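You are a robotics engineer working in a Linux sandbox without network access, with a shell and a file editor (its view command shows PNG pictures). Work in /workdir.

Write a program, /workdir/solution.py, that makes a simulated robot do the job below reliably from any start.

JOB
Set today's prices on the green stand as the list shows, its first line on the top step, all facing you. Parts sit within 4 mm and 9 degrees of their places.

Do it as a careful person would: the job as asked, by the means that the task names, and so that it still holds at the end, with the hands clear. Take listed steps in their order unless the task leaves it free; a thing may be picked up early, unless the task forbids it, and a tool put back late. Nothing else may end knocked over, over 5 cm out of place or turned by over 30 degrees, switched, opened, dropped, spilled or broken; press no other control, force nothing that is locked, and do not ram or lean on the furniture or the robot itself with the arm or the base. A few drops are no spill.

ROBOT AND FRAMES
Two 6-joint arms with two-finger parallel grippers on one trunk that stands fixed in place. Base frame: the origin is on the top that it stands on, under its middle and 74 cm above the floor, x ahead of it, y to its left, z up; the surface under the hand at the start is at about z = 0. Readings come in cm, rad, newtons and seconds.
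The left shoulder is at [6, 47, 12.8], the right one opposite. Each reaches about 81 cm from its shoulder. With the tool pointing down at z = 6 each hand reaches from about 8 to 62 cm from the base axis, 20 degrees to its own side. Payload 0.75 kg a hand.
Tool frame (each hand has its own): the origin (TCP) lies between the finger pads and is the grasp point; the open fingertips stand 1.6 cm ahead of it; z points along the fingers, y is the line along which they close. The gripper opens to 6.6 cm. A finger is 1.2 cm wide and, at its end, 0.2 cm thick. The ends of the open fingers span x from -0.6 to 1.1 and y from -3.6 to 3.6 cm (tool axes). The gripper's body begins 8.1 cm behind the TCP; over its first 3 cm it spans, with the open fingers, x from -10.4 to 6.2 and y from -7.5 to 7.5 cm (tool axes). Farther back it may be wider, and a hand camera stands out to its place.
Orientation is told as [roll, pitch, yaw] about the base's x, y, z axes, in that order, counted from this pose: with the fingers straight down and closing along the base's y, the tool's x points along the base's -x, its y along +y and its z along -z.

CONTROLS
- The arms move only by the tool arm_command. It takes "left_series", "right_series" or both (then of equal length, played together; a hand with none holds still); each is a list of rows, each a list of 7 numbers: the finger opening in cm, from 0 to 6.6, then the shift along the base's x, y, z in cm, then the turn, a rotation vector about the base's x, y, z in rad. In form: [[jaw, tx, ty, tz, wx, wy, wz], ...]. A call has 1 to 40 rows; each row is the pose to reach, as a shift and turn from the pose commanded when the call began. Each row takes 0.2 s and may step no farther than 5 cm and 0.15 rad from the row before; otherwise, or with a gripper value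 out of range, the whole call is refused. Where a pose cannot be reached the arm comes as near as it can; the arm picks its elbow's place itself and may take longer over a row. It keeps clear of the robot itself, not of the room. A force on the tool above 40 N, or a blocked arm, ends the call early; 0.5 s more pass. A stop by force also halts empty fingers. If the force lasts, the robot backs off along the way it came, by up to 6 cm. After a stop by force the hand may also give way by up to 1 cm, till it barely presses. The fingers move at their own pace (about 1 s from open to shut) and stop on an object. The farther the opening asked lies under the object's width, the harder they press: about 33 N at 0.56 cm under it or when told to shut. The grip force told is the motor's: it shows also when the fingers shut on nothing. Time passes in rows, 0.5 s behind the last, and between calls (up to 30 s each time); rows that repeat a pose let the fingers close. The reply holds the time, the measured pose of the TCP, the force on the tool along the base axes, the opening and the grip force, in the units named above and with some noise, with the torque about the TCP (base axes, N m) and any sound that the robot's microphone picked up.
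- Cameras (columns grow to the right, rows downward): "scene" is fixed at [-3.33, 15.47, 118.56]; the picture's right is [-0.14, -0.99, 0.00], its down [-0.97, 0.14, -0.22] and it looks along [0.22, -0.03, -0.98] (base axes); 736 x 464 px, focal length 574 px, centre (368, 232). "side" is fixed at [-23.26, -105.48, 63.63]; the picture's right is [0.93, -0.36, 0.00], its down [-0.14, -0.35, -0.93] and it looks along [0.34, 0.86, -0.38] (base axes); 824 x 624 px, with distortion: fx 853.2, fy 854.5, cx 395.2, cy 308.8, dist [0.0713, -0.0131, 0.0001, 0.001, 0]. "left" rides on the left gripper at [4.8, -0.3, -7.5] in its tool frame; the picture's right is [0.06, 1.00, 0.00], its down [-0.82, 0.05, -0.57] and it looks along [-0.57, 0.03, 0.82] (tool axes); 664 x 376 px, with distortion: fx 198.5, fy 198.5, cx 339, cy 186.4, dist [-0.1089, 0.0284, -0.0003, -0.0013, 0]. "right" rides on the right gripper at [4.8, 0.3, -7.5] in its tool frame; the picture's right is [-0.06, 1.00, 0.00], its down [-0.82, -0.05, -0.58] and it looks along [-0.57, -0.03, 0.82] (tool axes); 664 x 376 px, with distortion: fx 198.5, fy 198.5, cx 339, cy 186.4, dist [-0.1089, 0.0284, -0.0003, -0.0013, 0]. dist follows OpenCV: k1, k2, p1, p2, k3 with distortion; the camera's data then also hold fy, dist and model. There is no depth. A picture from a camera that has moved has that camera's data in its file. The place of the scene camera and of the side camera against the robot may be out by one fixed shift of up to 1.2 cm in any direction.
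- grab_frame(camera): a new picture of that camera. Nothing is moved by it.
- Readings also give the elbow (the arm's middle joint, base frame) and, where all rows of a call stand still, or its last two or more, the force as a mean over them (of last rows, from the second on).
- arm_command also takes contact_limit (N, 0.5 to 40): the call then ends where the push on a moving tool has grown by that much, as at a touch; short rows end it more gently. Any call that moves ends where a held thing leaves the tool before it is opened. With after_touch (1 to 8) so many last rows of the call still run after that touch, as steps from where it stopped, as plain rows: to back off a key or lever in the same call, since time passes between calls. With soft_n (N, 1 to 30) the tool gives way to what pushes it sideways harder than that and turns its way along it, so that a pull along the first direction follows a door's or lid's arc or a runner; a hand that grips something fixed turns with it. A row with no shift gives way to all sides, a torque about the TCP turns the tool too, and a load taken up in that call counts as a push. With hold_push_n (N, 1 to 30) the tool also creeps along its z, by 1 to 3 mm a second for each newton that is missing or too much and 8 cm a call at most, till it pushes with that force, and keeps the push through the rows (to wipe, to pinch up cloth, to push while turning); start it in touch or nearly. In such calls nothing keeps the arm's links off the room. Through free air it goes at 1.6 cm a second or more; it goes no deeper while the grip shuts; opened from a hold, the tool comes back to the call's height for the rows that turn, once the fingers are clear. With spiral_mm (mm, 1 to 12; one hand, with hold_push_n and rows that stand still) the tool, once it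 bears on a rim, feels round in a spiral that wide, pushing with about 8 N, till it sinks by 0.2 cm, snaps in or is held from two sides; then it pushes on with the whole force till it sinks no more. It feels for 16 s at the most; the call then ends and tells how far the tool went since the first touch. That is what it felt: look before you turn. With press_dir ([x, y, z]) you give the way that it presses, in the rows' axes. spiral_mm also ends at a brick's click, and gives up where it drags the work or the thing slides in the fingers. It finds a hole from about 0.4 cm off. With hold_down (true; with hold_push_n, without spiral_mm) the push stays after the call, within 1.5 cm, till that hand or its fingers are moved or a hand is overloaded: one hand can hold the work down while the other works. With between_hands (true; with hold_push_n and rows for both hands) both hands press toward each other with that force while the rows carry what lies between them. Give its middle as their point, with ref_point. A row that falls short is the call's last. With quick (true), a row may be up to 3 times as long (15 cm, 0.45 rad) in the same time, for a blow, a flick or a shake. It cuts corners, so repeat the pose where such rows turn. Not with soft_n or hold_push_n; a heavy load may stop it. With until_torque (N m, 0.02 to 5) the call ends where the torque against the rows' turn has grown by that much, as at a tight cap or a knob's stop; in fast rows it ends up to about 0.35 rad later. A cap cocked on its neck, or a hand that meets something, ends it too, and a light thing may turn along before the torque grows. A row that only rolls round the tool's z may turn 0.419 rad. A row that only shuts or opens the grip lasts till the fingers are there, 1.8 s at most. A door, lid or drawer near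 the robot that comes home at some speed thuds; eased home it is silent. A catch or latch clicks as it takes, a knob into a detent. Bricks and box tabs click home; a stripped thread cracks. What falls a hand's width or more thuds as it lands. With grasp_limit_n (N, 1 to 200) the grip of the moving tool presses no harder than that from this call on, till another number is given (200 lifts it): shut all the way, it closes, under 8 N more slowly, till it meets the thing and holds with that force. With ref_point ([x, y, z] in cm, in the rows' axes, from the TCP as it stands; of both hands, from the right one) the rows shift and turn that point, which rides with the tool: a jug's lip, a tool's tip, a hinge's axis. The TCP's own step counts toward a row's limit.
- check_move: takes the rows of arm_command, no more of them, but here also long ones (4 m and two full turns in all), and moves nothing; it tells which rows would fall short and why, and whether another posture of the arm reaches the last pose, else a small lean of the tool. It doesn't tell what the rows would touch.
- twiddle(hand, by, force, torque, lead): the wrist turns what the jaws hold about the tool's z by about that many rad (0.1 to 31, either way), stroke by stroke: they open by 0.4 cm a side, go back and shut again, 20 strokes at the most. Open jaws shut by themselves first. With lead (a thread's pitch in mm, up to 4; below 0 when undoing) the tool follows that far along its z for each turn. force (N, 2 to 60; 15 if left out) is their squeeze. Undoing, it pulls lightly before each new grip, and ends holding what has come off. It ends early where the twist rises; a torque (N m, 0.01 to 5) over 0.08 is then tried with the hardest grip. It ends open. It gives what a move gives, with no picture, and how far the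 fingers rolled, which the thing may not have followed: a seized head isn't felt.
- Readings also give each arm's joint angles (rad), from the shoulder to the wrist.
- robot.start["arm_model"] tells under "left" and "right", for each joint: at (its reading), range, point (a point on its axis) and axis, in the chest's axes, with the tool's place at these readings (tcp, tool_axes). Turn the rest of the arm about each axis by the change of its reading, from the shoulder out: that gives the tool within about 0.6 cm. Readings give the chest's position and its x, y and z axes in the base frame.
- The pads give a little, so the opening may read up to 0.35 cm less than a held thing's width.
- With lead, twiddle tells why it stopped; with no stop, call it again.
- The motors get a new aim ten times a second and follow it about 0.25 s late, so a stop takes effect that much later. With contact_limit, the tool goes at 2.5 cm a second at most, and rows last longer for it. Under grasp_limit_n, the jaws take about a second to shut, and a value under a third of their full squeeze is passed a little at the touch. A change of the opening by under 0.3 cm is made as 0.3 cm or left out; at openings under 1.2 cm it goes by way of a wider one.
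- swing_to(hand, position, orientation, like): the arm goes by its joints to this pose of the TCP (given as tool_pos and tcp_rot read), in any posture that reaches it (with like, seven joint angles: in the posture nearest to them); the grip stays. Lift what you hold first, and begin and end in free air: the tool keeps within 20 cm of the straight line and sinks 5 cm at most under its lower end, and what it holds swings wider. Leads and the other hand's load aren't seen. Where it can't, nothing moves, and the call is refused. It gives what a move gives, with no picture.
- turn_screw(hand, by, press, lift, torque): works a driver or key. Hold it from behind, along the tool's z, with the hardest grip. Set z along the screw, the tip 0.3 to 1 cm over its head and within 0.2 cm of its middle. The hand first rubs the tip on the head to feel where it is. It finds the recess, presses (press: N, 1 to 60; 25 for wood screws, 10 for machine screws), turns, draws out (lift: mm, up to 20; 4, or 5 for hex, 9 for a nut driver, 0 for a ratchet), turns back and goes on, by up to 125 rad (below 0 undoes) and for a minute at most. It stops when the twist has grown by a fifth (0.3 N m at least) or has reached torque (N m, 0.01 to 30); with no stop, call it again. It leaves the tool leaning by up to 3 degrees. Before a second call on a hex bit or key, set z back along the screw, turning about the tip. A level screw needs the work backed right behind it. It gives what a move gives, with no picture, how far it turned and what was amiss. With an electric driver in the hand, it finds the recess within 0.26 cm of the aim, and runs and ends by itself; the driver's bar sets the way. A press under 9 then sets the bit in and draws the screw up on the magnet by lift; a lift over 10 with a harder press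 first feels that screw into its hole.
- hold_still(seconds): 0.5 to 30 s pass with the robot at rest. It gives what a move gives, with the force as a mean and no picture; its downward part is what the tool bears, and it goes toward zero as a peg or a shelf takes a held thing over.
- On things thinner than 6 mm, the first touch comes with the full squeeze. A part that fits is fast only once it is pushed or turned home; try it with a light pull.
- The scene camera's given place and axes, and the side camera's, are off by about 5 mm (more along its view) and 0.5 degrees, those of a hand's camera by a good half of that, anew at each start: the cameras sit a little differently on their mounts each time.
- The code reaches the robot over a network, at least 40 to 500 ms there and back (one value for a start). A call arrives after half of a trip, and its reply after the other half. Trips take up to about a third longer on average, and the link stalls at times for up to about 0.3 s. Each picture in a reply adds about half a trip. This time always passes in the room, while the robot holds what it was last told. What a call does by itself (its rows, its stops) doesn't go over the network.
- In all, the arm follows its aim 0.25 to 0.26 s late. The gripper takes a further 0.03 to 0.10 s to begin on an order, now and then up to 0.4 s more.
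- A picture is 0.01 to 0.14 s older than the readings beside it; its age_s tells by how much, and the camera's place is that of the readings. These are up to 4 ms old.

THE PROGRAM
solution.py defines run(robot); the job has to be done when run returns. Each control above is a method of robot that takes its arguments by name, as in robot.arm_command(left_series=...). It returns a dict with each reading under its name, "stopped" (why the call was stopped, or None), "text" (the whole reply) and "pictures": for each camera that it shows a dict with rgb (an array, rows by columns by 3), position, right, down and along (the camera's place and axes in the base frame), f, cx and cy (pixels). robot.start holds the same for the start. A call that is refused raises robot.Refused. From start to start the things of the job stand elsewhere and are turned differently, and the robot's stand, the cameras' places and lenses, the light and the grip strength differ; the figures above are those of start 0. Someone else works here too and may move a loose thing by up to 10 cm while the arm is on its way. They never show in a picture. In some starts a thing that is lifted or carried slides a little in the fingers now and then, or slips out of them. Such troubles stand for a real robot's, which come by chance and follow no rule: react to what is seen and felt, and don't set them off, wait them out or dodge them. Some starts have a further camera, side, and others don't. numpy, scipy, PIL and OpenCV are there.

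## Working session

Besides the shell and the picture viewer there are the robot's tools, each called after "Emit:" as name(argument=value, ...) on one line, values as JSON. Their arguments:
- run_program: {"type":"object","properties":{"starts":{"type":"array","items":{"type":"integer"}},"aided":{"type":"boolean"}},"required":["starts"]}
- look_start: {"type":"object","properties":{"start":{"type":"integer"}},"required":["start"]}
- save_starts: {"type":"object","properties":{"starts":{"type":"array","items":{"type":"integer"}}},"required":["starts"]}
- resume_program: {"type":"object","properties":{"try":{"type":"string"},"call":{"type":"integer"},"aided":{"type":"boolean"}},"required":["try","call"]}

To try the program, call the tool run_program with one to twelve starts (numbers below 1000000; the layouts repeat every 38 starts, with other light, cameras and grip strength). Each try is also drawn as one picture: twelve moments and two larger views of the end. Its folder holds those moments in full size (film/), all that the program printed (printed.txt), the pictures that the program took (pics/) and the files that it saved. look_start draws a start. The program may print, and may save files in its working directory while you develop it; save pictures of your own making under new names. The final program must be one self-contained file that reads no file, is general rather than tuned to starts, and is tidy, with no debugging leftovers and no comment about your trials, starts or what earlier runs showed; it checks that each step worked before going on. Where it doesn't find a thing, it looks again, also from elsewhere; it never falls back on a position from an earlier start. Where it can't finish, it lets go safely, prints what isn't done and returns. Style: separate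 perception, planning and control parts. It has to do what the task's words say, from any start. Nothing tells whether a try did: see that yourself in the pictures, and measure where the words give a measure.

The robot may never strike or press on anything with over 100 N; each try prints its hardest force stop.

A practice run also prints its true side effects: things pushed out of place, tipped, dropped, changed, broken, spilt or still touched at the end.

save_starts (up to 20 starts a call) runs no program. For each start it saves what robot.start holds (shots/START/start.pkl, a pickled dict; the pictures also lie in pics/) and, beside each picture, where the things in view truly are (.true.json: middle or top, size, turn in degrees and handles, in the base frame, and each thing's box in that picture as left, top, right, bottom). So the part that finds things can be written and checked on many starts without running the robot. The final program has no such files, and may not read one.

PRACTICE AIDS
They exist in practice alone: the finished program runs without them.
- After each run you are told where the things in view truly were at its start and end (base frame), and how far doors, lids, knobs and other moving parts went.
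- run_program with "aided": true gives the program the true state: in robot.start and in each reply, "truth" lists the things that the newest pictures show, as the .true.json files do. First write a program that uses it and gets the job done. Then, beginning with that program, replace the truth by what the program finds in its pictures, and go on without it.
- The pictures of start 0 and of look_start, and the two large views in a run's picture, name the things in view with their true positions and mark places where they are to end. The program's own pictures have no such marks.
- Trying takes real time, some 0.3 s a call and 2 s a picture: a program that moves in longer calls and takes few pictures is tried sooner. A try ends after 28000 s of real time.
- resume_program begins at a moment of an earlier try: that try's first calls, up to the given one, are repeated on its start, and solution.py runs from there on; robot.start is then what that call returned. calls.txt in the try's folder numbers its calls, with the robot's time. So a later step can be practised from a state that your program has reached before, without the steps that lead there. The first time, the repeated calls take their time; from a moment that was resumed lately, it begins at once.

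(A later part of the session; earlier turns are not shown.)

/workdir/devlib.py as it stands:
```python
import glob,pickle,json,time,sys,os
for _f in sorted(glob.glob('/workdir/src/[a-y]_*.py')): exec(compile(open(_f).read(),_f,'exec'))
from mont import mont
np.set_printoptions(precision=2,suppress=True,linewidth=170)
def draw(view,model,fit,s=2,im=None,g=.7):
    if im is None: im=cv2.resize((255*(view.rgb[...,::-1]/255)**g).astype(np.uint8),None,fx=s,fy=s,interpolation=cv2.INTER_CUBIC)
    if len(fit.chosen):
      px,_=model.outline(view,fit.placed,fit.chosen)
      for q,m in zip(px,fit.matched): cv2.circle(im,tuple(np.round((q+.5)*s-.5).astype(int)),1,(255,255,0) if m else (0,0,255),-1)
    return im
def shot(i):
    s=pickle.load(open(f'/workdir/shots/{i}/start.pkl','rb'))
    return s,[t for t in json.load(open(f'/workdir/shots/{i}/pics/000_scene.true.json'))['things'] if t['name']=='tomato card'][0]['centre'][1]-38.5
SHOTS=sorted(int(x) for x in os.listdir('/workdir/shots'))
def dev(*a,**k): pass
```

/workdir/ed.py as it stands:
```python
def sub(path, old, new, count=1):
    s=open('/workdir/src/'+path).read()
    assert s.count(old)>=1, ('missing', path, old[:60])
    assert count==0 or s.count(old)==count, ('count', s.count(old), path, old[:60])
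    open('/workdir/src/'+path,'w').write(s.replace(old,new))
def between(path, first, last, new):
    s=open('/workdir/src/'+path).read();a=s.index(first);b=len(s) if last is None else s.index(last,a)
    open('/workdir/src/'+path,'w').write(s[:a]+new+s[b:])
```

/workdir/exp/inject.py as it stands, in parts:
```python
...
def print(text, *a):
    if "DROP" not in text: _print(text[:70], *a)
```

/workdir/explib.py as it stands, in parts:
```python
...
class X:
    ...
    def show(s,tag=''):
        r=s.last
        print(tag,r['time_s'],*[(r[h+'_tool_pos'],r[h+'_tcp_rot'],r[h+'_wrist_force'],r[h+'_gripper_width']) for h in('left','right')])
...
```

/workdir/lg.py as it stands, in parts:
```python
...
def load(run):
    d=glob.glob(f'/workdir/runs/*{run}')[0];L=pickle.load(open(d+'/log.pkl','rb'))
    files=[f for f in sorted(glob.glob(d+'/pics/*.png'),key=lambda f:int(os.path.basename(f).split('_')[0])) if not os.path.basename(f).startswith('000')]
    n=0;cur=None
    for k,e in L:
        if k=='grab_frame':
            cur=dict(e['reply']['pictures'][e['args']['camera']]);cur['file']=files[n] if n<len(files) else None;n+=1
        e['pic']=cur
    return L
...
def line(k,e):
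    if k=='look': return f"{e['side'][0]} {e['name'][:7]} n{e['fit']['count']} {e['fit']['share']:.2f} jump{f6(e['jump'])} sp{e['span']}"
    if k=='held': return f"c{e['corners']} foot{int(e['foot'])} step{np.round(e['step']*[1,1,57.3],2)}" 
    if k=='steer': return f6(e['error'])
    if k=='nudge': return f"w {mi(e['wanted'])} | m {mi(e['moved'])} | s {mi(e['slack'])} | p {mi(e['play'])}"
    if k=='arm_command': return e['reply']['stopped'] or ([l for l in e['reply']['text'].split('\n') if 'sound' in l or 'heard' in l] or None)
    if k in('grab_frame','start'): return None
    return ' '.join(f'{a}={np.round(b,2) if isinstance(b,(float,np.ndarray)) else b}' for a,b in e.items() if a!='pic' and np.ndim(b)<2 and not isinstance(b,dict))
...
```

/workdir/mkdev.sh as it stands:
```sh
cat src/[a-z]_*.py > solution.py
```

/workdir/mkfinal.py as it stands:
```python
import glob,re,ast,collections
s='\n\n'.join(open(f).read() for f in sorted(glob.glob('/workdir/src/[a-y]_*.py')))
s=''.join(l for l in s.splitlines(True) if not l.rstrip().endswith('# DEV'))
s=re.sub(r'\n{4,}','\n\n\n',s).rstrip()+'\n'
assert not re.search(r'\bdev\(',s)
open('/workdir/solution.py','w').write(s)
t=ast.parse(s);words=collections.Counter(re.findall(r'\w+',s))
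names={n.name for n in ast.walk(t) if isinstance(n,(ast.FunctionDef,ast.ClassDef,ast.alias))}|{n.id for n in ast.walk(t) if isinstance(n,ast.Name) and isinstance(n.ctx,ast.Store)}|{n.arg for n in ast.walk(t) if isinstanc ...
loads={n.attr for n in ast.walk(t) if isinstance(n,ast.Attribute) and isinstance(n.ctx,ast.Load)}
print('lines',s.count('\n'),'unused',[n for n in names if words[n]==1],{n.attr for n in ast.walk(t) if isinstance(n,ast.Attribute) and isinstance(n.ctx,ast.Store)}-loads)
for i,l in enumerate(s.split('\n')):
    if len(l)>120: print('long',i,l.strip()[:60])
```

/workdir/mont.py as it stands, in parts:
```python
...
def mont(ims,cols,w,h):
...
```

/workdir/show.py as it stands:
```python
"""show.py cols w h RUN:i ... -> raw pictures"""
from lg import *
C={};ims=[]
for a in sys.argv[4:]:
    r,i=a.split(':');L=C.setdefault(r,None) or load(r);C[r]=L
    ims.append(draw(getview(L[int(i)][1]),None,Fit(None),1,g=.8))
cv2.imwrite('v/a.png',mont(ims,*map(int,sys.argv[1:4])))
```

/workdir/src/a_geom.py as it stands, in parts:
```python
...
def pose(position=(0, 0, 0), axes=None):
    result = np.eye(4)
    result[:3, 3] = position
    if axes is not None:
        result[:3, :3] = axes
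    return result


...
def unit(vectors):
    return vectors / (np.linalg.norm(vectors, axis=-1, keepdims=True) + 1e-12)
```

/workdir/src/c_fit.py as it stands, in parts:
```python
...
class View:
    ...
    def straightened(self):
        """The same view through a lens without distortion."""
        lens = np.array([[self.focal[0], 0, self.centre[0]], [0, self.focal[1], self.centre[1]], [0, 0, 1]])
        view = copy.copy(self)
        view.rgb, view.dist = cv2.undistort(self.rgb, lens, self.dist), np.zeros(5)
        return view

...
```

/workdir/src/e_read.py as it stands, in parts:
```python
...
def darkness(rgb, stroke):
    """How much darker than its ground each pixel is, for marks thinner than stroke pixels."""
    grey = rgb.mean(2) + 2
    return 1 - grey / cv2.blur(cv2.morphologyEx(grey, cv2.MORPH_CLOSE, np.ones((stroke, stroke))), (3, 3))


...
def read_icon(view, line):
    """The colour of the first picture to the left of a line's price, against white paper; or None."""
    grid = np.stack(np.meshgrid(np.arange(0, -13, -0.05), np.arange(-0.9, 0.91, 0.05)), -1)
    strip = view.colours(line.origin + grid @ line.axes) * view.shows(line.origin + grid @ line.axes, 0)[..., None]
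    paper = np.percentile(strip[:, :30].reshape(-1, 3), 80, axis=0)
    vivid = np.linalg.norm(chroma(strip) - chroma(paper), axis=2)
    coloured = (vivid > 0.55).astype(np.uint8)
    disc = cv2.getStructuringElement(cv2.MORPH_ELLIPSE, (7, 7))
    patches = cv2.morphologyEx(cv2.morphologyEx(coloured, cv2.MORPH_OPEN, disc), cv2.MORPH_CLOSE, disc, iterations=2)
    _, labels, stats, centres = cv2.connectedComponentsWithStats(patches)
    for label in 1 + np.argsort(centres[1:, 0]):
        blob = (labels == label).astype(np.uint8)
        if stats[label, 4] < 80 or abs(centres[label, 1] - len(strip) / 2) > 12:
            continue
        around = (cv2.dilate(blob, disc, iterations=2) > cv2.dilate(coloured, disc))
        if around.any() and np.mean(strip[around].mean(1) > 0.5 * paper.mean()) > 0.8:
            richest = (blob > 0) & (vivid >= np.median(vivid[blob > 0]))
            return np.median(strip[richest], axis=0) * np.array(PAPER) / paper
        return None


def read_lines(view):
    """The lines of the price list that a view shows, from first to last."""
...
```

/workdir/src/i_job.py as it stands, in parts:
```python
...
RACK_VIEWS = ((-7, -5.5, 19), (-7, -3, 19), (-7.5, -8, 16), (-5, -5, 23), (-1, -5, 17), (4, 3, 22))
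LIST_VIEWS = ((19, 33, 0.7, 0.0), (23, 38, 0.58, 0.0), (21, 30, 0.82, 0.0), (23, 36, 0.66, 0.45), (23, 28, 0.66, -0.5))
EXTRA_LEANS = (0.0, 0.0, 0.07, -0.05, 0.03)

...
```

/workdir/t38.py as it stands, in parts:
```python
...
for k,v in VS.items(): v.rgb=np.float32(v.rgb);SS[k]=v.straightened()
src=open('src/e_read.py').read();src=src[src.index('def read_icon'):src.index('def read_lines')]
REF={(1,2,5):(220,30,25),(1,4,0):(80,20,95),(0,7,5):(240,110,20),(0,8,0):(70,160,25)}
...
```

```bash
cd /workdir && cat > /tmp/e1.py <<'EOF'
import sys; sys.path.insert(0,'/workdir')
from ed import *
sub('e_read.py','''    disc = cv2.getStructuringElement(cv2.MORPH_ELLIPSE, (7, 7))
    patches = cv2.morphologyEx(cv2.morphologyEx(coloured, cv2.MORPH_OPEN, disc), cv2.MORPH_CLOSE, disc, iterations=2)
''','''    dot, disc = (cv2.getStructuringElement(cv2.MORPH_ELLIPSE, (size, size)) for size in (5, 7))
    patches = cv2.morphologyEx(cv2.morphologyEx(coloured, cv2.MORPH_OPEN, dot), cv2.MORPH_CLOSE, disc, iterations=2)
''')
sub('e_read.py','stats[label, 4] < 80','stats[label, 4] < 35')
EOF
python /tmp/e1.py; cat > t39.py <<'EOF'
from lg import *
VS,out=pickle.load(open('v/lists.pkl','rb'));last=None
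for k,v in VS.items():
    if k[-2:]=='le':
        v.rgb=np.float32(v.rgb);r=k.split(':')[0]
        if r!=last: print('\n'+r,end=' ');last=r
        print(''.join({5:'T',0:'B'}[l.digits[2]] if l.digits[0] else {5:'Z',0:'L'}[l.digits[2]] for l in read_lines(v)),end=' | ')
print()
# triangulate the price lines
for run in ('011_start6','013_start32','016_start119','013_start30'):
  for d in ((1,2,5),(0,8,0)):
    A=0;b=0
    for k,dd,c,l in out:
        if k.startswith(run+':') and dd==d:
            s=VS[k];u=s.pose[:3,:3]@unit(np.r_[(l.origin-s.centre)/s.focal,1]);M=np.eye(3)-np.outer(u,u);A=A+M;b=b+M@s.pose[:3,3]
    print(run,d,np.linalg.lstsq(A,b)[0].round(0),end=' ')
  print()
ks=['016_start119:45le','016_start119:48le']
cv2.imwrite('v/a.png',mont([np.uint8(VS[k].straightened().rgb[:200,200:520,::-1]) for k in ks]+[np.dstack([np.uint8(255*(darkness(VS[k].straightened().rgb,15)[:200,200:520]>t)) for t in(.3,.45,.6)]) for k in ks],2,640,400))
EOF
python t39.py
```

```text
011_start10 TBZL | 
011_start16 TBZL | 
011_start6 TBZL | TBZL | TBZ | 
011_start8 TBZL | 
013_start30 TBZL | ZL | TBZL | 
013_start32 TBZL | TBZL | TBZ | TBZ | TBZ | 
015_start103 TBZL | 
015_start105 TBZL | 
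016_start119 TBZ | TBZ | TB | T | TBZ | 
011_start6 (1, 2, 5) [46. 35. 20.] 011_start6 (0, 8, 0) [38. 37.  5.] 
013_start32 (1, 2, 5) [48. 36. 21.] 013_start32 (0, 8, 0) [40. 37.  6.] 
016_start119 (1, 2, 5) [43. 32. 23.] 016_start119 (0, 8, 0) [-17. -12. 149.] 
013_start30 (1, 2, 5) [62. 30. 18.] 013_start30 (0, 8, 0) [46. 30.  5.] 
```

View /workdir/v/a.png

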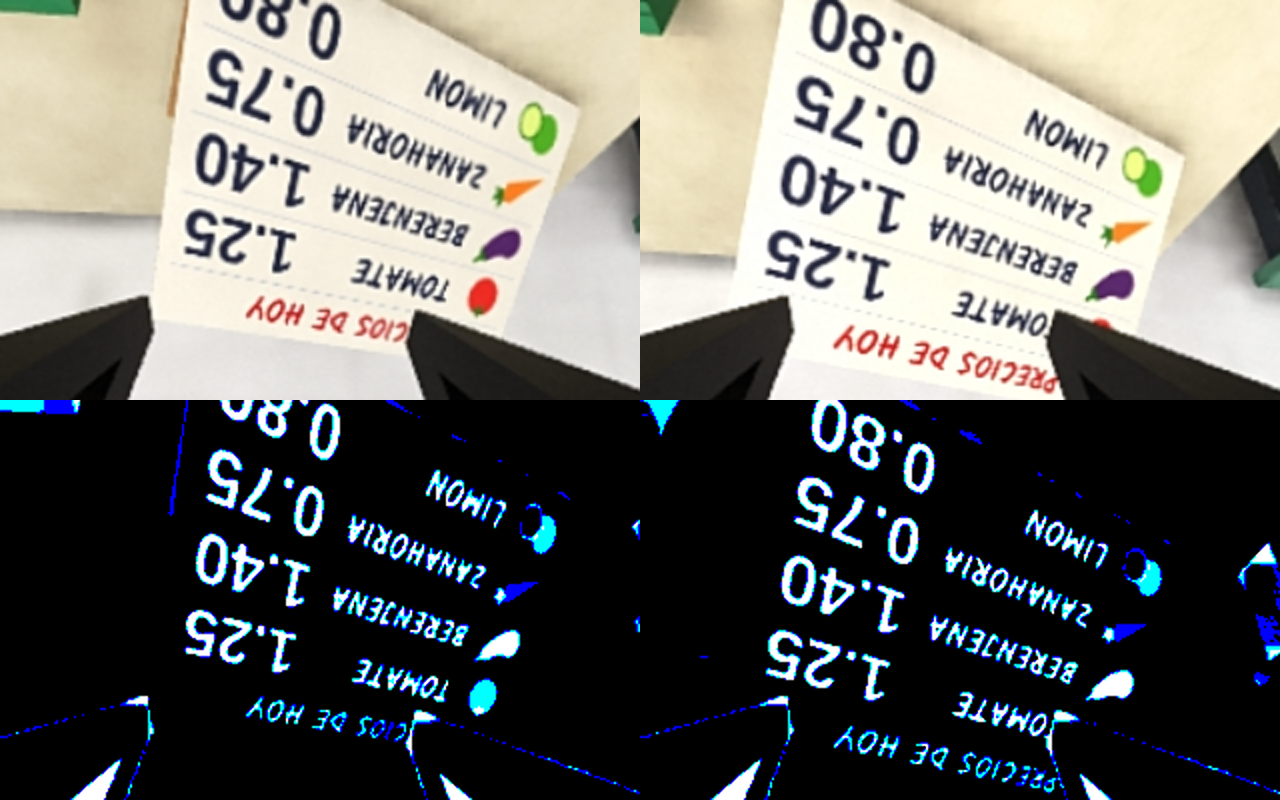

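```bash
cd /workdir && cat > /tmp/e1.py <<'EOF'
import sys; sys.path.insert(0,'/workdir')
from ed import *
sub('i_job.py','''LIST_VIEWS = ((19, 33, 0.7, 0.0), (23, 38, 0.58, 0.0), (21, 30, 0.82, 0.0), (23, 36, 0.66, 0.45), (23, 28, 0.66, -0.5))
''','''LIST_VIEWS = ((19, 33, 0.7, 0.0), (21, 35, 0.52, 0.0), (23, 38, 0.58, 0.0), (21, 30, 0.82, 0.0), (21, 30, 0.4, 0.0),
              (23, 36, 0.55, 0.45), (23, 28, 0.55, -0.4))
''')
EOF
python /tmp/e1.py; python - <<'EOF'
from lg import *
for r in ('016_start112','012_start18','012_start61'):
    L=load(r);i=[i for i,(k,e) in enumerate(L) if k=='trouble'][0];s=[e for k,e in L[:i] if k=='move'][-1]['side']
    for k,e in [(k,e) for k,e in L[i-14:i] if k=='arm_command'][-3:]:
        rp=e['reply'];print(r,rp['time_s'],rp[s+'_tool_pos'],rp[s+'_gripper_width'],rp[s+'_finger_force'])
    print(np.round(list(e['args'].values())[0],1)[:9,3],[line(k,e) for k,e in L[:i] if k=='move'][-1])
L=load('016_start112');I=[i for i,(k,e) in enumerate(L) if k=='look' and 1238<i<1281]
print([t for t in L[I[0]-1][1]['reply']['truth'] if 'one' in t['name']])
os.system('python show.py 2 664 376 '+' '.join('016_start112:%d'%i for i in I[:4]))
EOF
```

```text
016_start112 586.2 [20.85, 36.08, 6.65] 0.41 24.4
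016_start112 588.5 [21.21, 36.16, 9.14] 0.41 24.1
016_start112 590.4 [21.2, 36.0, 19.88] 0.0 19.1
[ 0.8  2.8  5.4  8.  10.  10.8 10.8 10.8 10.8] side=left src=(1, 1) dst=(3, 1) lean=6.0
012_start18 599.0 [20.68, 30.95, 6.81] 0.39 32.7
012_start18 601.2 [20.65, 31.08, 8.9] 0.39 32.2
012_start18 603.0 [20.76, 30.96, 20.17] 0.0 25.1
[ 0.8  2.9  5.7  8.4 10.5 11.4 11.4 11.4 11.4] side=left src=(1, 1) dst=(3, 1) lean=6.0
012_start61 426.2 [21.21, -11.89, 7.11] 0.38 32.8
012_start61 428.7 [21.2, -11.7, 9.9] 0.38 33.0
012_start61 430.9 [21.23, -10.93, 18.59] 0.0 26.3
[1.2 3.9 6.5 7.7 7.7 7.7 7.7 7.8 7.8] side=right src=(1, 0) dst=(2, 1) lean=33.0
[{'name': 'number one tile', 'centre': [21.2, 35.2, 3.5], 'size': [4.0, 0.5, 6.0], 'yaw': -138.0, 'tilt': 81, 'foot_top_z': [2.5, 4.5]}, {'name': 'number one tile', 'centre': [26.5, 10.4, 7.8], 'size': [4.0, 0.5, 6.0], 'yaw': -90.0, 'tilt': 1, 'foot_top_z': [4.8, 10.8]}]
```

View /workdir/v/a.png

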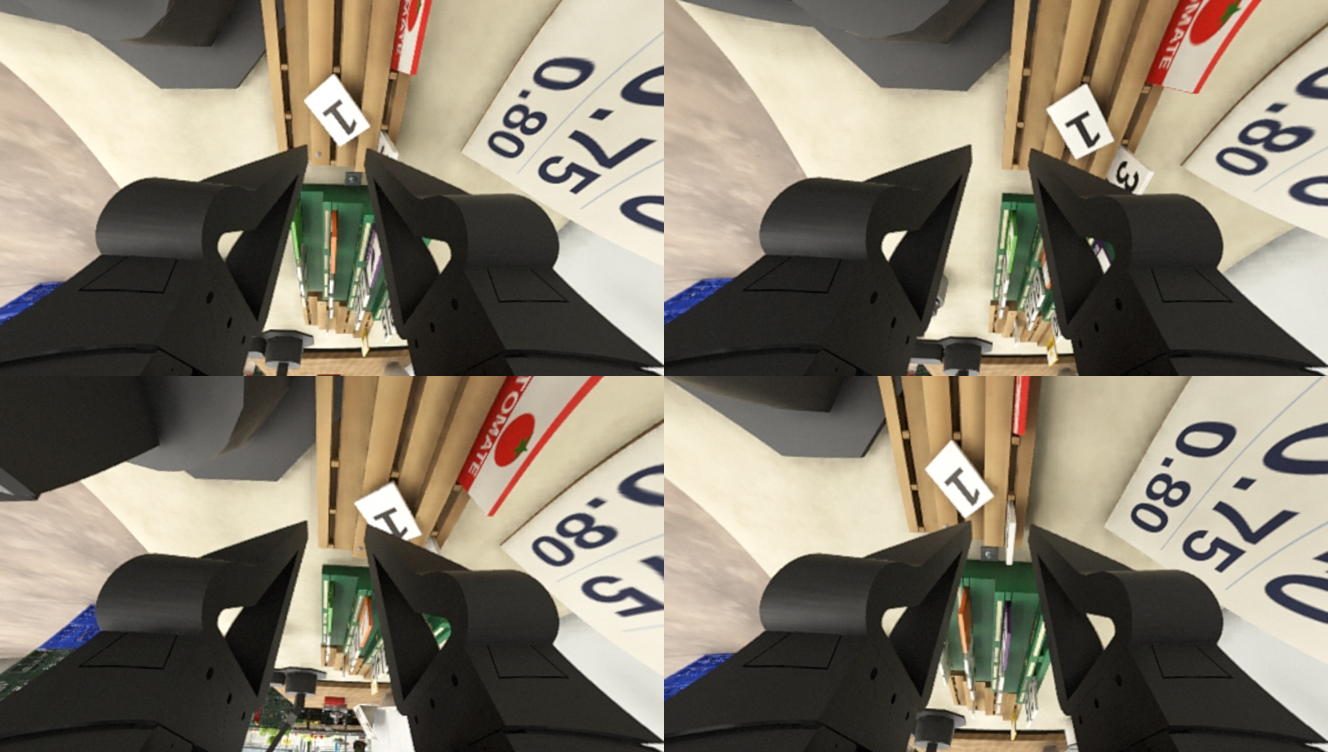

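```bash
cd /workdir && python lg.py 016_start112 1222 1238 | cut -c1-160; cat > t40.py <<'EOF'
from lg import *
R=[]
for d in sorted(sum((glob.glob('runs/%s*'%a) for a in sys.argv[1:]),[])):
    L=load(os.path.basename(d))
    for i,(k,e) in enumerate(L):
        if k=='move': s=e['side']
        if k=='gripped':
            b=[e['reply'][s+'_tool_pos'] for k,e in L[i-12:i] if k=='arm_command'][-2:];a=[e['reply'][s+'_tool_pos'] for k,e in L[i:i+8] if k=='arm_command'][0]
            n=[e for k,e in L[i:i+8] if k=='nudge'][0];st=[e for k,e in L[i-8:i] if k=='steer'][-1]['error']
            R.append(np.r_[np.subtract(b[1],b[0]),np.subtract(a,b[1]),st[:3],1000*(n['moved']-n['wanted'])])
R=np.array(R);print(len(R));print('grip',R[:,:3].mean(0),R[:,:3].std(0));print('lift',R[:,3:6].mean(0),R[:,3:6].std(0));print('steer err',R[:,6:9].std(0));print('joint',R[:,9:].mean(0),R[:,9:].std(0))
x=R[:,0]+R[:,3]-R[:,6];print('x off slot',x.mean(),x.std(),np.mean(abs(x)>.18),'y',np.mean(abs(R[:,4])>.2))
EOF
python t40.py 015 016
```

```text
1223 look l left ra n221 0.84 jump[ 0.02 -0.15 -0.04 |  0.2   0.1  -0.1] sp8
1224 steer [ 0.09  0.03  0.09 |  0.3   0.0  -0.2]
1225 steer [ 0.09  0.03 -3.31 |  0.3   0.0  -0.2]
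1227 nudge w 0 75 76 5 -147 -21 | m 14 77 72 -2 -145 -1 | s 0 0 0 0 0 -4 | p 5 21 9 8 1 2
1229 look l left ra n176 0.81 jump[-0.02 -0.06 -0.00 | -0.0   0.0  -0.1] sp8
1230 steer [ 0.09  0.20 -0.01 | -0.2  -0.0   0.0]
1232 gripped opening=0.41
1234 look l left ra n135 0.79 jump[ 0.07 -0.04 -0.03 | -0.1   0.6   0.2] sp8
1236 nudge w 0 -50 -51 -7 100 13 | m -10 -63 -53 -10 94 -2 | s -5 -33 -17 -9 1 -4 | p 5 21 9 8 1 2
1237 arm_command stopped in row 7 (left hand): the held thing left the tool; the commanded pose is now the measured one
368
grip [ 0.   -0.   -0.05] [0.04 0.03 0.04]
lift [0.03 0.01 2.31] [0.13 0.15 0.24]
steer err [0.08 0.11 0.09]
joint [-0.01 -4.88  0.   -2.21 -0.59 -0.24] [2.92 7.7  6.04 5.33 5.7  6.69]
x off slot -0.0015449954010951096 0.1431874434174844 0.21195652173913043 y 0.18478260869565216
```

```bash
cd /workdir && python mkfinal.py && sh mkdev.sh && rm -rf src_bak3 && cp -r src src_bak3; df -h . | tail -1
```

```text
lines 1593 unused ['numpy', '__str__', 'run'] set()
/dev/vda        252G  8.6G   73G  11% /
```

Emit:
run_program(starts=[119,123,124,125,126,127,128,129,130,131,132,145], aided=true)

```text
start 119: the program ran to its end; ended at 660 s after 511 calls; force stops 0; side effects: none; picture: runs/017_start119/film.png
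truly, at the start (base frame, cm): tomato card middle [26.2, 38.5, 5.7], turned -90.0 degrees; number one tile middle [21.0, 31.5, 4.5], turned -90.0 degrees; number two tile middle [15.8, -16.5, 3.3], turned -90.0 degrees; number five tile middle [21.0, 26.5, 4.5], turned -90.0 degrees; aubergine card middle [26.2, -28.5, 5.7], turned -90.0 degrees; number one tile middle [21.0, -16.5, 4.5], turned -90.0 degrees; number four tile middle [15.8, 31.5, 3.3], turned -90.0 degrees; number zero tile middle [15.8, 26.5, 3.3], turned -90.0 degrees; carrot card middle [21.0, 38.5, 4.5], turned -90.0 degrees; number zero tile middle [15.8, -21.5, 3.3], turned -90.0 degrees; number seven tile middle [31.4, -21.5, 6.9], turned -90.0 degrees; number five tile middle [26.2, -16.5, 5.7], turned -90.0 degrees; lime card middle [21.0, -28.5, 4.5], turned -90.0 degrees; number zero tile middle [26.2, -21.5, 5.7], turned -90.0 degrees; number eight tile middle [26.2, 31.5, 5.7], turned -90.0 degrees; number zero tile middle [31.4, -16.5, 6.9], turned -90.0 degrees
truly, at the end (base frame, cm): tomato card middle [31.8, 13.5, 10.0], turned -90.0 degrees; number one tile middle [31.8, 5.6, 10.0], turned -90.0 degrees; number two tile middle [31.8, -0.1, 10.0], turned -90.0 degrees; number five tile middle [21.5, -5.3, 5.6], turned -90.0 degrees; aubergine card middle [26.6, 13.5, 7.8], turned -90.0 degrees; number one tile middle [26.6, 5.5, 7.8], turned -90.0 degrees; number four tile middle [26.6, 0.0, 7.8], turned -90.0 degrees; number zero tile middle [21.5, 5.5, 5.6], turned -90.0 degrees; carrot card middle [21.4, 13.4, 5.6], turned -90.0 degrees; number zero tile middle [16.2, -5.2, 3.4], turned -90.0 degrees; number seven tile middle [21.4, -0.1, 5.6], turned -90.0 degrees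; number five tile middle [31.8, -5.3, 10.0], turned -90.0 degrees; lime card middle [16.2, 13.4, 3.4], turned -90.0 degrees; number zero tile middle [16.2, 5.5, 3.4], turned -90.0 degrees; number eight tile middle [16.4, -0.1, 3.4], turned -90.0 degrees; number zero tile middle [26.6, -5.3, 7.8], turned -90.0 degrees
The prices are set.
cpu 32

start 123: the program ran to its end; ended at 708 s after 517 calls; force stops 0; side effects: none; picture: runs/017_start123/film.png
truly, at the start (base frame, cm): tomato card middle [26.2, 38.5, 5.7], turned -90.0 degrees; number one tile middle [21.0, 31.5, 4.5], turned -90.0 degrees; number two tile middle [15.8, -16.5, 3.3], turned -90.0 degrees; number five tile middle [21.0, 26.5, 4.5], turned -90.0 degrees; aubergine card middle [26.2, -28.5, 5.7], turned -90.0 degrees; number one tile middle [21.0, -16.5, 4.5], turned -90.0 degrees; number four tile middle [15.8, 31.5, 3.3], turned -90.0 degrees; number zero tile middle [15.8, 26.5, 3.3], turned -90.0 degrees; carrot card middle [21.0, 38.5, 4.5], turned -90.0 degrees; number zero tile middle [15.8, -21.5, 3.3], turned -90.0 degrees; number seven tile middle [31.4, -21.5, 6.9], turned -90.0 degrees; number five tile middle [26.2, -16.5, 5.7], turned -90.0 degrees; lime card middle [21.0, -28.5, 4.5], turned -90.0 degrees; number zero tile middle [26.2, -21.5, 5.7], turned -90.0 degrees; number eight tile middle [26.2, 31.5, 5.7], turned -90.0 degrees; number zero tile middle [31.4, -16.5, 6.9], turned -90.0 degrees
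truly, at the end (base frame, cm): tomato card middle [31.8, 13.6, 10.0], turned -90.0 degrees; number one tile middle [31.8, 5.6, 10.0], turned -90.0 degrees; number two tile middle [31.8, 0.0, 10.0], turned -90.0 degrees; number five tile middle [21.4, -5.3, 5.6], turned -90.0 degrees; aubergine card middle [26.6, 13.5, 7.8], turned -90.0 degrees; number one tile middle [26.7, 5.4, 7.8], turned -90.0 degrees; number four tile middle [26.6, 0.0, 7.8], turned -90.0 degrees; number zero tile middle [21.4, 5.4, 5.6], turned -90.0 degrees; carrot card middle [21.4, 13.6, 5.6], turned -90.0 degrees; number zero tile middle [16.2, -5.2, 3.4], turned -90.0 degrees; number seven tile middle [21.4, 0.0, 5.6], turned -90.0 degrees; number five tile middle [31.7, -5.4, 10.0], turned -90.0 degrees; lime card middle [16.2, 13.4, 3.4], turned -90.0 degrees; number zero tile middle [16.2, 5.5, 3.4], turned -90.0 degrees; number eight tile middle [16.2, -0.1, 3.4], turned -90.0 degrees; number zero tile middle [26.6, -5.3, 7.8], turned -90.0 degrees
The prices are set.
cpu 33

start 124: the program ran to its end; ended at 759 s after 491 calls; force stops 0; side effects: none; picture: runs/017_start124/film.png
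truly, at the start (base frame, cm): tomato card middle [26.2, 38.5, 5.7], turned -90.0 degrees; number one tile middle [21.0, 31.5, 4.5], turned -90.0 degrees; number two tile middle [15.8, -16.5, 3.3], turned -90.0 degrees; number five tile middle [21.0, 26.5, 4.5], turned -90.0 degrees; aubergine card middle [26.2, -28.5, 5.7], turned -90.0 degrees; number one tile middle [21.0, -16.5, 4.5], turned -90.0 degrees; number four tile middle [15.8, 31.5, 3.3], turned -90.0 degrees; number zero tile middle [15.8, 26.5, 3.3], turned -90.0 degrees; carrot card middle [21.0, 38.5, 4.5], turned -90.0 degrees; number zero tile middle [15.8, -21.5, 3.3], turned -90.0 degrees; number seven tile middle [31.4, -21.5, 6.9], turned -90.0 degrees; number five tile middle [26.2, -16.5, 5.7], turned -90.0 degrees; lime card middle [21.0, -28.5, 4.5], turned -90.0 degrees; number zero tile middle [26.2, -21.5, 5.7], turned -90.0 degrees; number eight tile middle [26.2, 31.5, 5.7], turned -90.0 degrees; number zero tile middle [31.4, -16.5, 6.9], turned -90.0 degrees
truly, at the end (base frame, cm): tomato card middle [31.8, 13.6, 10.0], turned -90.0 degrees; number one tile middle [31.7, 5.6, 10.0], turned -90.0 degrees; number two tile middle [31.8, 0.0, 10.0], turned -90.0 degrees; number five tile middle [21.4, -5.3, 5.6], turned -90.0 degrees; aubergine card middle [26.8, 13.4, 7.8], turned -90.0 degrees; number one tile middle [26.5, 5.4, 7.8], turned -90.0 degrees; number four tile middle [26.7, -0.1, 7.8], turned -90.0 degrees; number zero tile middle [21.3, 5.6, 5.6], turned -90.0 degrees; carrot card middle [21.3, 13.6, 5.6], turned -90.0 degrees; number zero tile middle [16.2, -5.4, 3.4], turned -90.0 degrees; number seven tile middle [21.4, -0.1, 5.6], turned -90.0 degrees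; number five tile middle [31.8, -5.3, 10.0], turned -90.0 degrees; lime card middle [16.2, 13.6, 3.4], turned -90.0 degrees; number zero tile middle [16.2, 5.6, 3.4], turned -90.0 degrees; number eight tile middle [16.2, -0.1, 3.4], turned -90.0 degrees; number zero tile middle [26.6, -5.4, 7.8], turned -90.0 degrees
The prices are set.
cpu 33

start 125: the program ran to its end; ended at 724 s after 500 calls; force stops 0; side effects: none; picture: runs/017_start125/film.png
truly, at the start (base frame, cm): tomato card middle [26.2, 33.5, 5.7], turned -90.0 degrees; number one tile middle [21.0, 26.5, 4.5], turned -90.0 degrees; number two tile middle [15.8, -21.5, 3.3], turned -90.0 degrees; number five tile middle [21.0, 21.5, 4.5], turned -90.0 degrees; aubergine card middle [26.2, -33.5, 5.7], turned -90.0 degrees; number one tile middle [21.0, -21.5, 4.5], turned -90.0 degrees; number four tile middle [15.8, 26.5, 3.3], turned -90.0 degrees; number zero tile middle [15.8, 21.5, 3.3], turned -90.0 degrees; carrot card middle [21.0, 33.5, 4.5], turned -90.0 degrees; number zero tile middle [15.8, -26.5, 3.3], turned -90.0 degrees; number seven tile middle [31.4, -26.5, 6.9], turned -90.0 degrees; number five tile middle [26.2, -21.5, 5.7], turned -90.0 degrees; lime card middle [21.0, -33.5, 4.5], turned -90.0 degrees; number zero tile middle [26.2, -26.5, 5.7], turned -90.0 degrees; number eight tile middle [26.2, 26.5, 5.7], turned -90.0 degrees; number zero tile middle [31.4, -21.5, 6.9], turned -90.0 degrees
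truly, at the end (base frame, cm): tomato card middle [31.8, 8.5, 10.0], turned -90.0 degrees; number one tile middle [26.7, 0.6, 7.8], turned -90.0 degrees; number two tile middle [31.7, -5.1, 10.0], turned -90.0 degrees; number five tile middle [21.4, -10.2, 5.6], turned -90.0 degrees; aubergine card middle [26.5, 8.5, 7.8], turned -90.0 degrees; number one tile middle [31.7, 0.5, 10.0], turned -90.0 degrees; number four tile middle [26.6, -5.2, 7.8], turned -90.0 degrees; number zero tile middle [16.2, 0.5, 3.4], turned -90.0 degrees; carrot card middle [21.4, 8.5, 5.6], turned -90.0 degrees; number zero tile middle [26.6, -10.3, 7.8], turned -90.0 degrees; number seven tile middle [21.2, -5.1, 5.6], turned -90.0 degrees; number five tile middle [31.8, -10.4, 10.0], turned -90.0 degrees; lime card middle [16.2, 8.6, 3.4], turned -90.0 degrees; number zero tile middle [16.3, -10.2, 3.4], turned -90.0 degrees; number eight tile middle [16.2, -5.1, 3.4], turned -90.0 degrees; number zero tile middle [21.4, 0.4, 5.6], turned -90.0 degrees
The prices are set.
cpu 32

start 126: the program ran to its end; ended at 717 s after 539 calls; force stops 0; side effects: none; picture: runs/017_start126/film.png
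truly, at the start (base frame, cm): tomato card middle [26.2, 38.5, 5.7], turned -90.0 degrees; number one tile middle [21.0, 31.5, 4.5], turned -90.0 degrees; number two tile middle [15.8, -16.5, 3.3], turned -90.0 degrees; number five tile middle [21.0, 26.5, 4.5], turned -90.0 degrees; aubergine card middle [26.2, -28.5, 5.7], turned -90.0 degrees; number one tile middle [21.0, -16.5, 4.5], turned -90.0 degrees; number four tile middle [15.8, 31.5, 3.3], turned -90.0 degrees; number zero tile middle [15.8, 26.5, 3.3], turned -90.0 degrees; carrot card middle [21.0, 38.5, 4.5], turned -90.0 degrees; number zero tile middle [15.8, -21.5, 3.3], turned -90.0 degrees; number seven tile middle [31.4, -21.5, 6.9], turned -90.0 degrees; number five tile middle [26.2, -16.5, 5.7], turned -90.0 degrees; lime card middle [21.0, -28.5, 4.5], turned -90.0 degrees; number zero tile middle [26.2, -21.5, 5.7], turned -90.0 degrees; number eight tile middle [26.2, 31.5, 5.7], turned -90.0 degrees; number zero tile middle [31.4, -16.5, 6.9], turned -90.0 degrees
truly, at the end (base frame, cm): tomato card middle [31.8, 13.5, 10.0], turned -90.0 degrees; number one tile middle [31.7, 5.5, 10.0], turned -90.0 degrees; number two tile middle [31.8, -0.1, 10.0], turned -90.0 degrees; number five tile middle [21.4, -5.3, 5.6], turned -90.0 degrees; aubergine card middle [26.6, 13.4, 7.8], turned -90.0 degrees; number one tile middle [26.5, 5.4, 7.8], turned -90.0 degrees; number four tile middle [26.6, 0.0, 7.8], turned -90.0 degrees; number zero tile middle [21.4, 5.6, 5.6], turned -90.0 degrees; carrot card middle [21.4, 13.6, 5.6], turned -90.0 degrees; number zero tile middle [16.2, -5.3, 3.4], turned -90.0 degrees; number seven tile middle [21.4, -0.1, 5.6], turned -90.0 degrees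; number five tile middle [31.8, -5.4, 10.0], turned -90.0 degrees; lime card middle [16.2, 13.5, 3.4], turned -90.0 degrees; number zero tile middle [16.4, 5.5, 3.4], turned -90.0 degrees; number eight tile middle [16.1, -0.1, 3.4], turned -90.0 degrees; number zero tile middle [26.6, -5.3, 7.8], turned -90.0 degrees
The prices are set.
cpu 34

start 127: the program ran to its end; ended at 861 s after 505 calls; force stops 0; side effects: none; picture: runs/017_start127/film.png
truly, at the start (base frame, cm): tomato card middle [26.2, 38.5, 5.7], turned -90.0 degrees; number one tile middle [21.0, 31.5, 4.5], turned -90.0 degrees; number two tile middle [15.8, -16.5, 3.3], turned -90.0 degrees; number five tile middle [21.0, 26.5, 4.5], turned -90.0 degrees; aubergine card middle [26.2, -28.5, 5.7], turned -90.0 degrees; number one tile middle [21.0, -16.5, 4.5], turned -90.0 degrees; number four tile middle [15.8, 31.5, 3.3], turned -90.0 degrees; number zero tile middle [15.8, 26.5, 3.3], turned -90.0 degrees; carrot card middle [21.0, 38.5, 4.5], turned -90.0 degrees; number zero tile middle [15.8, -21.5, 3.3], turned -90.0 degrees; number seven tile middle [31.4, -21.5, 6.9], turned -90.0 degrees; number five tile middle [26.2, -16.5, 5.7], turned -90.0 degrees; lime card middle [21.0, -28.5, 4.5], turned -90.0 degrees; number zero tile middle [26.2, -21.5, 5.7], turned -90.0 degrees; number eight tile middle [26.2, 31.5, 5.7], turned -90.0 degrees; number zero tile middle [31.4, -16.5, 6.9], turned -90.0 degrees
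truly, at the end (base frame, cm): tomato card middle [31.8, 13.5, 10.0], turned -90.0 degrees; number one tile middle [31.8, 5.6, 10.0], turned -90.0 degrees; number two tile middle [31.8, -0.2, 10.0], turned -90.0 degrees; number five tile middle [21.4, -5.3, 5.6], turned -90.0 degrees; aubergine card middle [26.6, 13.5, 7.8], turned -90.0 degrees; number one tile middle [26.6, 5.4, 7.8], turned -90.0 degrees; number four tile middle [26.5, -0.1, 7.8], turned -90.0 degrees; number zero tile middle [21.4, 5.5, 5.6], turned -90.0 degrees; carrot card middle [21.4, 13.6, 5.6], turned -90.0 degrees; number zero tile middle [16.2, -5.4, 3.4], turned -90.0 degrees; number seven tile middle [21.4, -0.1, 5.6], turned -89.0 degrees; number five tile middle [31.8, -5.4, 10.0], turned -90.0 degrees; lime card middle [16.2, 13.4, 3.4], turned -90.0 degrees; number zero tile middle [16.2, 5.6, 3.4], turned -90.0 degrees; number eight tile middle [16.2, 0.0, 3.4], turned -90.0 degrees; number zero tile middle [26.6, -5.3, 7.8], turned -90.0 degrees
The prices are set.
cpu 32

start 128: the program ran to its end; ended at 872 s after 527 calls; force stops 0; side effects: none; picture: runs/017_start128/film.png
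truly, at the start (base frame, cm): tomato card middle [26.2, 38.5, 5.7], turned -90.0 degrees; number one tile middle [21.0, 31.5, 4.5], turned -90.0 degrees; number two tile middle [15.8, -16.5, 3.3], turned -90.0 degrees; number five tile middle [21.0, 26.5, 4.5], turned -90.0 degrees; aubergine card middle [26.2, -28.5, 5.7], turned -90.0 degrees; number one tile middle [21.0, -16.5, 4.5], turned -90.0 degrees; number four tile middle [15.8, 31.5, 3.3], turned -90.0 degrees; number zero tile middle [15.8, 26.5, 3.3], turned -90.0 degrees; carrot card middle [21.0, 38.5, 4.5], turned -90.0 degrees; number zero tile middle [15.8, -21.5, 3.3], turned -90.0 degrees; number seven tile middle [31.4, -21.5, 6.9], turned -90.0 degrees; number five tile middle [26.2, -16.5, 5.7], turned -90.0 degrees; lime card middle [21.0, -28.5, 4.5], turned -90.0 degrees; number zero tile middle [26.2, -21.5, 5.7], turned -90.0 degrees; number eight tile middle [26.2, 31.5, 5.7], turned -90.0 degrees; number zero tile middle [31.4, -16.5, 6.9], turned -90.0 degrees
truly, at the end (base frame, cm): tomato card middle [31.8, 13.5, 10.0], turned -90.0 degrees; number one tile middle [31.7, 5.6, 10.0], turned -90.0 degrees; number two tile middle [31.8, -0.1, 10.0], turned -90.0 degrees; number five tile middle [21.4, -5.4, 5.6], turned -90.0 degrees; aubergine card middle [26.6, 13.4, 7.8], turned -90.0 degrees; number one tile middle [26.6, 5.5, 7.8], turned -90.0 degrees; number four tile middle [26.6, -0.1, 7.8], turned -90.0 degrees; number zero tile middle [21.4, 5.4, 5.6], turned -90.0 degrees; carrot card middle [21.0, 38.5, 4.5], turned -90.0 degrees; number zero tile middle [16.3, -5.4, 3.4], turned -90.0 degrees; number seven tile middle [21.4, -0.2, 5.6], turned -90.0 degrees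; number five tile middle [31.8, -5.3, 10.0], turned -90.0 degrees; lime card middle [16.2, 13.4, 3.4], turned -90.0 degrees; number zero tile middle [16.2, 5.5, 3.4], turned -90.0 degrees; number eight tile middle [16.2, 0.0, 3.4], turned -90.0 degrees; number zero tile middle [26.6, -5.4, 7.8], turned -90.0 degrees
A step failed: the piece is not seen to sit in slot 1 of step 4 of the green stand.
Not done: slot 1 of step 2 of the green stand is empty.
cpu 40

start 129: the program ran to its end; ended at 712 s after 562 calls; force stops 0; side effects: none; picture: runs/017_start129/film.png
truly, at the start (base frame, cm): tomato card middle [26.2, 38.5, 5.7], turned -90.0 degrees; number one tile middle [21.0, 31.5, 4.5], turned -90.0 degrees; number two tile middle [15.8, -16.5, 3.3], turned -90.0 degrees; number five tile middle [21.0, 26.5, 4.5], turned -90.0 degrees; aubergine card middle [26.2, -28.5, 5.7], turned -90.0 degrees; number one tile middle [21.0, -16.5, 4.5], turned -90.0 degrees; number four tile middle [15.8, 31.5, 3.3], turned -90.0 degrees; number zero tile middle [15.8, 26.5, 3.3], turned -90.0 degrees; carrot card middle [21.0, 38.5, 4.5], turned -90.0 degrees; number zero tile middle [15.8, -21.5, 3.3], turned -90.0 degrees; number seven tile middle [31.4, -21.5, 6.9], turned -90.0 degrees; number five tile middle [26.2, -16.5, 5.7], turned -90.0 degrees; lime card middle [21.0, -28.5, 4.5], turned -90.0 degrees; number zero tile middle [26.2, -21.5, 5.7], turned -90.0 degrees; number eight tile middle [26.2, 31.5, 5.7], turned -90.0 degrees; number zero tile middle [31.4, -16.5, 6.9], turned -90.0 degrees
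truly, at the end (base frame, cm): tomato card middle [31.7, 13.6, 10.0], turned -90.0 degrees; number one tile middle [31.8, 5.4, 10.0], turned -90.0 degrees; number two tile middle [31.7, -0.1, 10.0], turned -90.0 degrees; number five tile middle [21.3, -5.3, 5.6], turned -90.0 degrees; aubergine card middle [26.6, 13.5, 7.8], turned -90.0 degrees; number one tile middle [26.6, 5.5, 7.8], turned -90.0 degrees; number four tile middle [26.6, 0.0, 7.8], turned -90.0 degrees; number zero tile middle [21.5, 5.5, 5.6], turned -90.0 degrees; carrot card middle [21.4, 13.4, 5.6], turned -90.0 degrees; number zero tile middle [16.2, -5.3, 3.4], turned -90.0 degrees; number seven tile middle [21.3, -0.2, 5.6], turned -90.0 degrees; number five tile middle [31.8, -5.3, 10.0], turned -90.0 degrees; lime card middle [16.2, 13.6, 3.4], turned -90.0 degrees; number zero tile middle [16.2, 5.5, 3.4], turned -90.0 degrees; number eight tile middle [16.2, -0.1, 3.4], turned -90.0 degrees; number zero tile middle [26.5, -5.3, 7.8], turned -90.0 degrees
The prices are set.
cpu 38

start 130: the program ran to its end; ended at 771 s after 535 calls; force stops 0; side effects: none; picture: runs/017_start130/film.png
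truly, at the start (base frame, cm): tomato card middle [26.2, 38.5, 5.7], turned -90.0 degrees; number one tile middle [21.0, 31.5, 4.5], turned -90.0 degrees; number two tile middle [15.8, -16.5, 3.3], turned -90.0 degrees; number five tile middle [21.0, 26.5, 4.5], turned -90.0 degrees; aubergine card middle [26.2, -28.5, 5.7], turned -90.0 degrees; number one tile middle [21.0, -16.5, 4.5], turned -90.0 degrees; number four tile middle [15.8, 31.5, 3.3], turned -90.0 degrees; number zero tile middle [15.8, 26.5, 3.3], turned -90.0 degrees; carrot card middle [21.0, 38.5, 4.5], turned -90.0 degrees; number zero tile middle [15.8, -21.5, 3.3], turned -90.0 degrees; number seven tile middle [31.4, -21.5, 6.9], turned -90.0 degrees; number five tile middle [26.2, -16.5, 5.7], turned -90.0 degrees; lime card middle [21.0, -28.5, 4.5], turned -90.0 degrees; number zero tile middle [26.2, -21.5, 5.7], turned -90.0 degrees; number eight tile middle [26.2, 31.5, 5.7], turned -90.0 degrees; number zero tile middle [31.4, -16.5, 6.9], turned -90.0 degrees
truly, at the end (base frame, cm): tomato card middle [31.8, 13.5, 10.0], turned -90.0 degrees; number one tile middle [31.8, 5.6, 10.0], turned -90.0 degrees; number two tile middle [31.8, 0.0, 10.0], turned -90.0 degrees; number five tile middle [21.4, -5.3, 5.6], turned -90.0 degrees; aubergine card middle [26.6, 13.6, 7.8], turned -90.0 degrees; number one tile middle [26.5, 5.4, 7.8], turned -90.0 degrees; number four tile middle [26.6, -0.2, 7.8], turned -91.0 degrees; number zero tile middle [21.4, 5.4, 5.6], turned -89.0 degrees; carrot card middle [21.6, 13.6, 5.6], turned -90.0 degrees; number zero tile middle [16.2, -5.3, 3.4], turned -90.0 degrees; number seven tile middle [21.4, -0.1, 5.6], turned -91.0 degrees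; number five tile middle [31.9, -5.4, 10.0], turned -90.0 degrees; lime card middle [16.2, 13.6, 3.4], turned -90.0 degrees; number zero tile middle [16.2, 5.4, 3.4], turned -90.0 degrees; number eight tile middle [16.2, -0.1, 3.4], turned -90.0 degrees; number zero tile middle [26.6, -5.2, 7.8], turned -90.0 degrees
The prices are set.
cpu 34

start 131: the program ran to its end; ended at 850 s after 535 calls; force stops 0; side effects: none; picture: runs/017_start131/film.png
truly, at the start (base frame, cm): tomato card middle [26.2, 38.5, 5.7], turned -90.0 degrees; number one tile middle [21.0, 31.5, 4.5], turned -90.0 degrees; number two tile middle [15.8, -16.5, 3.3], turned -90.0 degrees; number five tile middle [21.0, 26.5, 4.5], turned -90.0 degrees; aubergine card middle [26.2, -28.5, 5.7], turned -90.0 degrees; number one tile middle [21.0, -16.5, 4.5], turned -90.0 degrees; number four tile middle [15.8, 31.5, 3.3], turned -90.0 degrees; number zero tile middle [15.8, 26.5, 3.3], turned -90.0 degrees; carrot card middle [21.0, 38.5, 4.5], turned -90.0 degrees; number zero tile middle [15.8, -21.5, 3.3], turned -90.0 degrees; number seven tile middle [31.4, -21.5, 6.9], turned -90.0 degrees; number five tile middle [26.2, -16.5, 5.7], turned -90.0 degrees; lime card middle [21.0, -28.5, 4.5], turned -90.0 degrees; number zero tile middle [26.2, -21.5, 5.7], turned -90.0 degrees; number eight tile middle [26.2, 31.5, 5.7], turned -90.0 degrees; number zero tile middle [31.4, -16.5, 6.9], turned -90.0 degrees
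truly, at the end (base frame, cm): tomato card middle [31.8, 13.6, 10.0], turned -90.0 degrees; number one tile middle [31.8, 5.5, 10.0], turned -90.0 degrees; number two tile middle [31.8, -0.1, 10.0], turned -90.0 degrees; number five tile middle [21.4, -5.3, 5.6], turned -90.0 degrees; aubergine card middle [26.6, 13.4, 7.8], turned -90.0 degrees; number one tile middle [26.5, 5.5, 7.8], turned -90.0 degrees; number four tile middle [26.5, -0.1, 7.8], turned -90.0 degrees; number zero tile middle [21.5, 5.6, 5.6], turned -90.0 degrees; carrot card middle [21.6, 13.6, 5.6], turned -90.0 degrees; number zero tile middle [16.2, -5.2, 3.4], turned -90.0 degrees; number seven tile middle [21.3, -0.1, 5.6], turned -90.0 degrees; number five tile middle [31.7, -5.3, 10.0], turned -90.0 degrees; lime card middle [16.2, 13.4, 3.4], turned -90.0 degrees; number zero tile middle [16.1, 5.6, 3.4], turned -90.0 degrees; number eight tile middle [16.2, -0.1, 3.4], turned -90.0 degrees; number zero tile middle [26.6, -5.3, 7.8], turned -90.0 degrees
The prices are set.
cpu 34

start 132: the program ran to its end; ended at 786 s after 531 calls; force stops 0; side effects: none; picture: runs/017_start132/film.png
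truly, at the start (base frame, cm): tomato card middle [26.2, 38.5, 5.7], turned -90.0 degrees; number one tile middle [21.0, 31.5, 4.5], turned -90.0 degrees; number two tile middle [15.8, -16.5, 3.3], turned -90.0 degrees; number five tile middle [21.0, 26.5, 4.5], turned -90.0 degrees; aubergine card middle [26.2, -28.5, 5.7], turned -90.0 degrees; number one tile middle [21.0, -16.5, 4.5], turned -90.0 degrees; number four tile middle [15.8, 31.5, 3.3], turned -90.0 degrees; number zero tile middle [15.8, 26.5, 3.3], turned -90.0 degrees; carrot card middle [21.0, 38.5, 4.5], turned -90.0 degrees; number zero tile middle [15.8, -21.5, 3.3], turned -90.0 degrees; number seven tile middle [31.4, -21.5, 6.9], turned -90.0 degrees; number five tile middle [26.2, -16.5, 5.7], turned -90.0 degrees; lime card middle [21.0, -28.5, 4.5], turned -90.0 degrees; number zero tile middle [26.2, -21.5, 5.7], turned -90.0 degrees; number eight tile middle [26.2, 31.5, 5.7], turned -90.0 degrees; number zero tile middle [31.4, -16.5, 6.9], turned -90.0 degrees
truly, at the end (base frame, cm): tomato card middle [31.8, 13.5, 10.0], turned -90.0 degrees; number one tile middle [31.8, 5.5, 10.0], turned -90.0 degrees; number two tile middle [31.7, -0.2, 10.0], turned -90.0 degrees; number five tile middle [21.3, -5.2, 5.6], turned -90.0 degrees; aubergine card middle [26.6, 13.5, 7.8], turned -90.0 degrees; number one tile middle [26.6, 5.6, 7.8], turned -90.0 degrees; number four tile middle [26.6, -0.1, 7.8], turned -90.0 degrees; number zero tile middle [21.4, 5.5, 5.6], turned -90.0 degrees; carrot card middle [21.4, 13.6, 5.6], turned -90.0 degrees; number zero tile middle [16.2, -5.4, 3.4], turned -90.0 degrees; number seven tile middle [21.4, -0.2, 5.6], turned -90.0 degrees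; number five tile middle [31.8, -5.3, 10.0], turned -90.0 degrees; lime card middle [16.2, 13.6, 3.4], turned -90.0 degrees; number zero tile middle [16.1, 5.5, 3.4], turned -90.0 degrees; number eight tile middle [16.3, -0.1, 3.4], turned -90.0 degrees; number zero tile middle [26.6, -5.3, 7.8], turned -90.0 degrees
The prices are set.
cpu 34

start 145: the program ran to its end; ended at 726 s after 533 calls; force stops 0; side effects: none; picture: runs/017_start145/film.png
truly, at the start (base frame, cm): tomato card middle [26.2, 28.5, 5.7], turned -90.0 degrees; number one tile middle [21.0, 21.5, 4.5], turned -90.0 degrees; number two tile middle [15.8, -26.5, 3.3], turned -90.0 degrees; number five tile middle [21.0, 16.5, 4.5], turned -90.0 degrees; aubergine card middle [26.2, -38.5, 5.7], turned -90.0 degrees; number one tile middle [21.0, -26.5, 4.5], turned -90.0 degrees; number four tile middle [15.8, 21.5, 3.3], turned -90.0 degrees; number zero tile middle [15.8, 16.5, 3.3], turned -90.0 degrees; carrot card middle [21.0, 28.5, 4.5], turned -90.0 degrees; number zero tile middle [15.8, -31.5, 3.3], turned -90.0 degrees; number seven tile middle [31.4, -31.5, 6.9], turned -90.0 degrees; number five tile middle [26.2, -26.5, 5.7], turned -90.0 degrees; lime card middle [21.0, -38.5, 4.5], turned -90.0 degrees; number zero tile middle [26.2, -31.5, 5.7], turned -90.0 degrees; number eight tile middle [26.2, 21.5, 5.7], turned -90.0 degrees; number zero tile middle [31.4, -26.5, 6.9], turned -90.0 degrees
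truly, at the end (base frame, cm): tomato card middle [31.8, 3.6, 10.0], turned -90.0 degrees; number one tile middle [26.6, -4.5, 7.8], turned -90.0 degrees; number two tile middle [31.8, -10.2, 10.0], turned -90.0 degrees; number five tile middle [21.4, -15.4, 5.6], turned -90.0 degrees; aubergine card middle [26.6, 3.6, 7.8], turned -90.0 degrees; number one tile middle [31.7, -4.6, 10.0], turned -90.0 degrees; number four tile middle [26.6, -10.0, 7.8], turned -90.0 degrees; number zero tile middle [16.2, -4.5, 3.4], turned -90.0 degrees; carrot card middle [21.4, 3.5, 5.6], turned -90.0 degrees; number zero tile middle [16.2, -15.3, 3.4], turned -90.0 degrees; number seven tile middle [21.4, -10.2, 5.6], turned -90.0 degrees; number five tile middle [31.7, -15.3, 10.0], turned -90.0 degrees; lime card middle [16.2, 3.6, 3.4], turned -90.0 degrees; number zero tile middle [26.6, -15.4, 7.8], turned -90.0 degrees; number eight tile middle [16.2, -10.1, 3.4], turned -90.0 degrees; number zero tile middle [21.4, -4.6, 5.6], turned -90.0 degrees
The prices are set.
cpu 38
```

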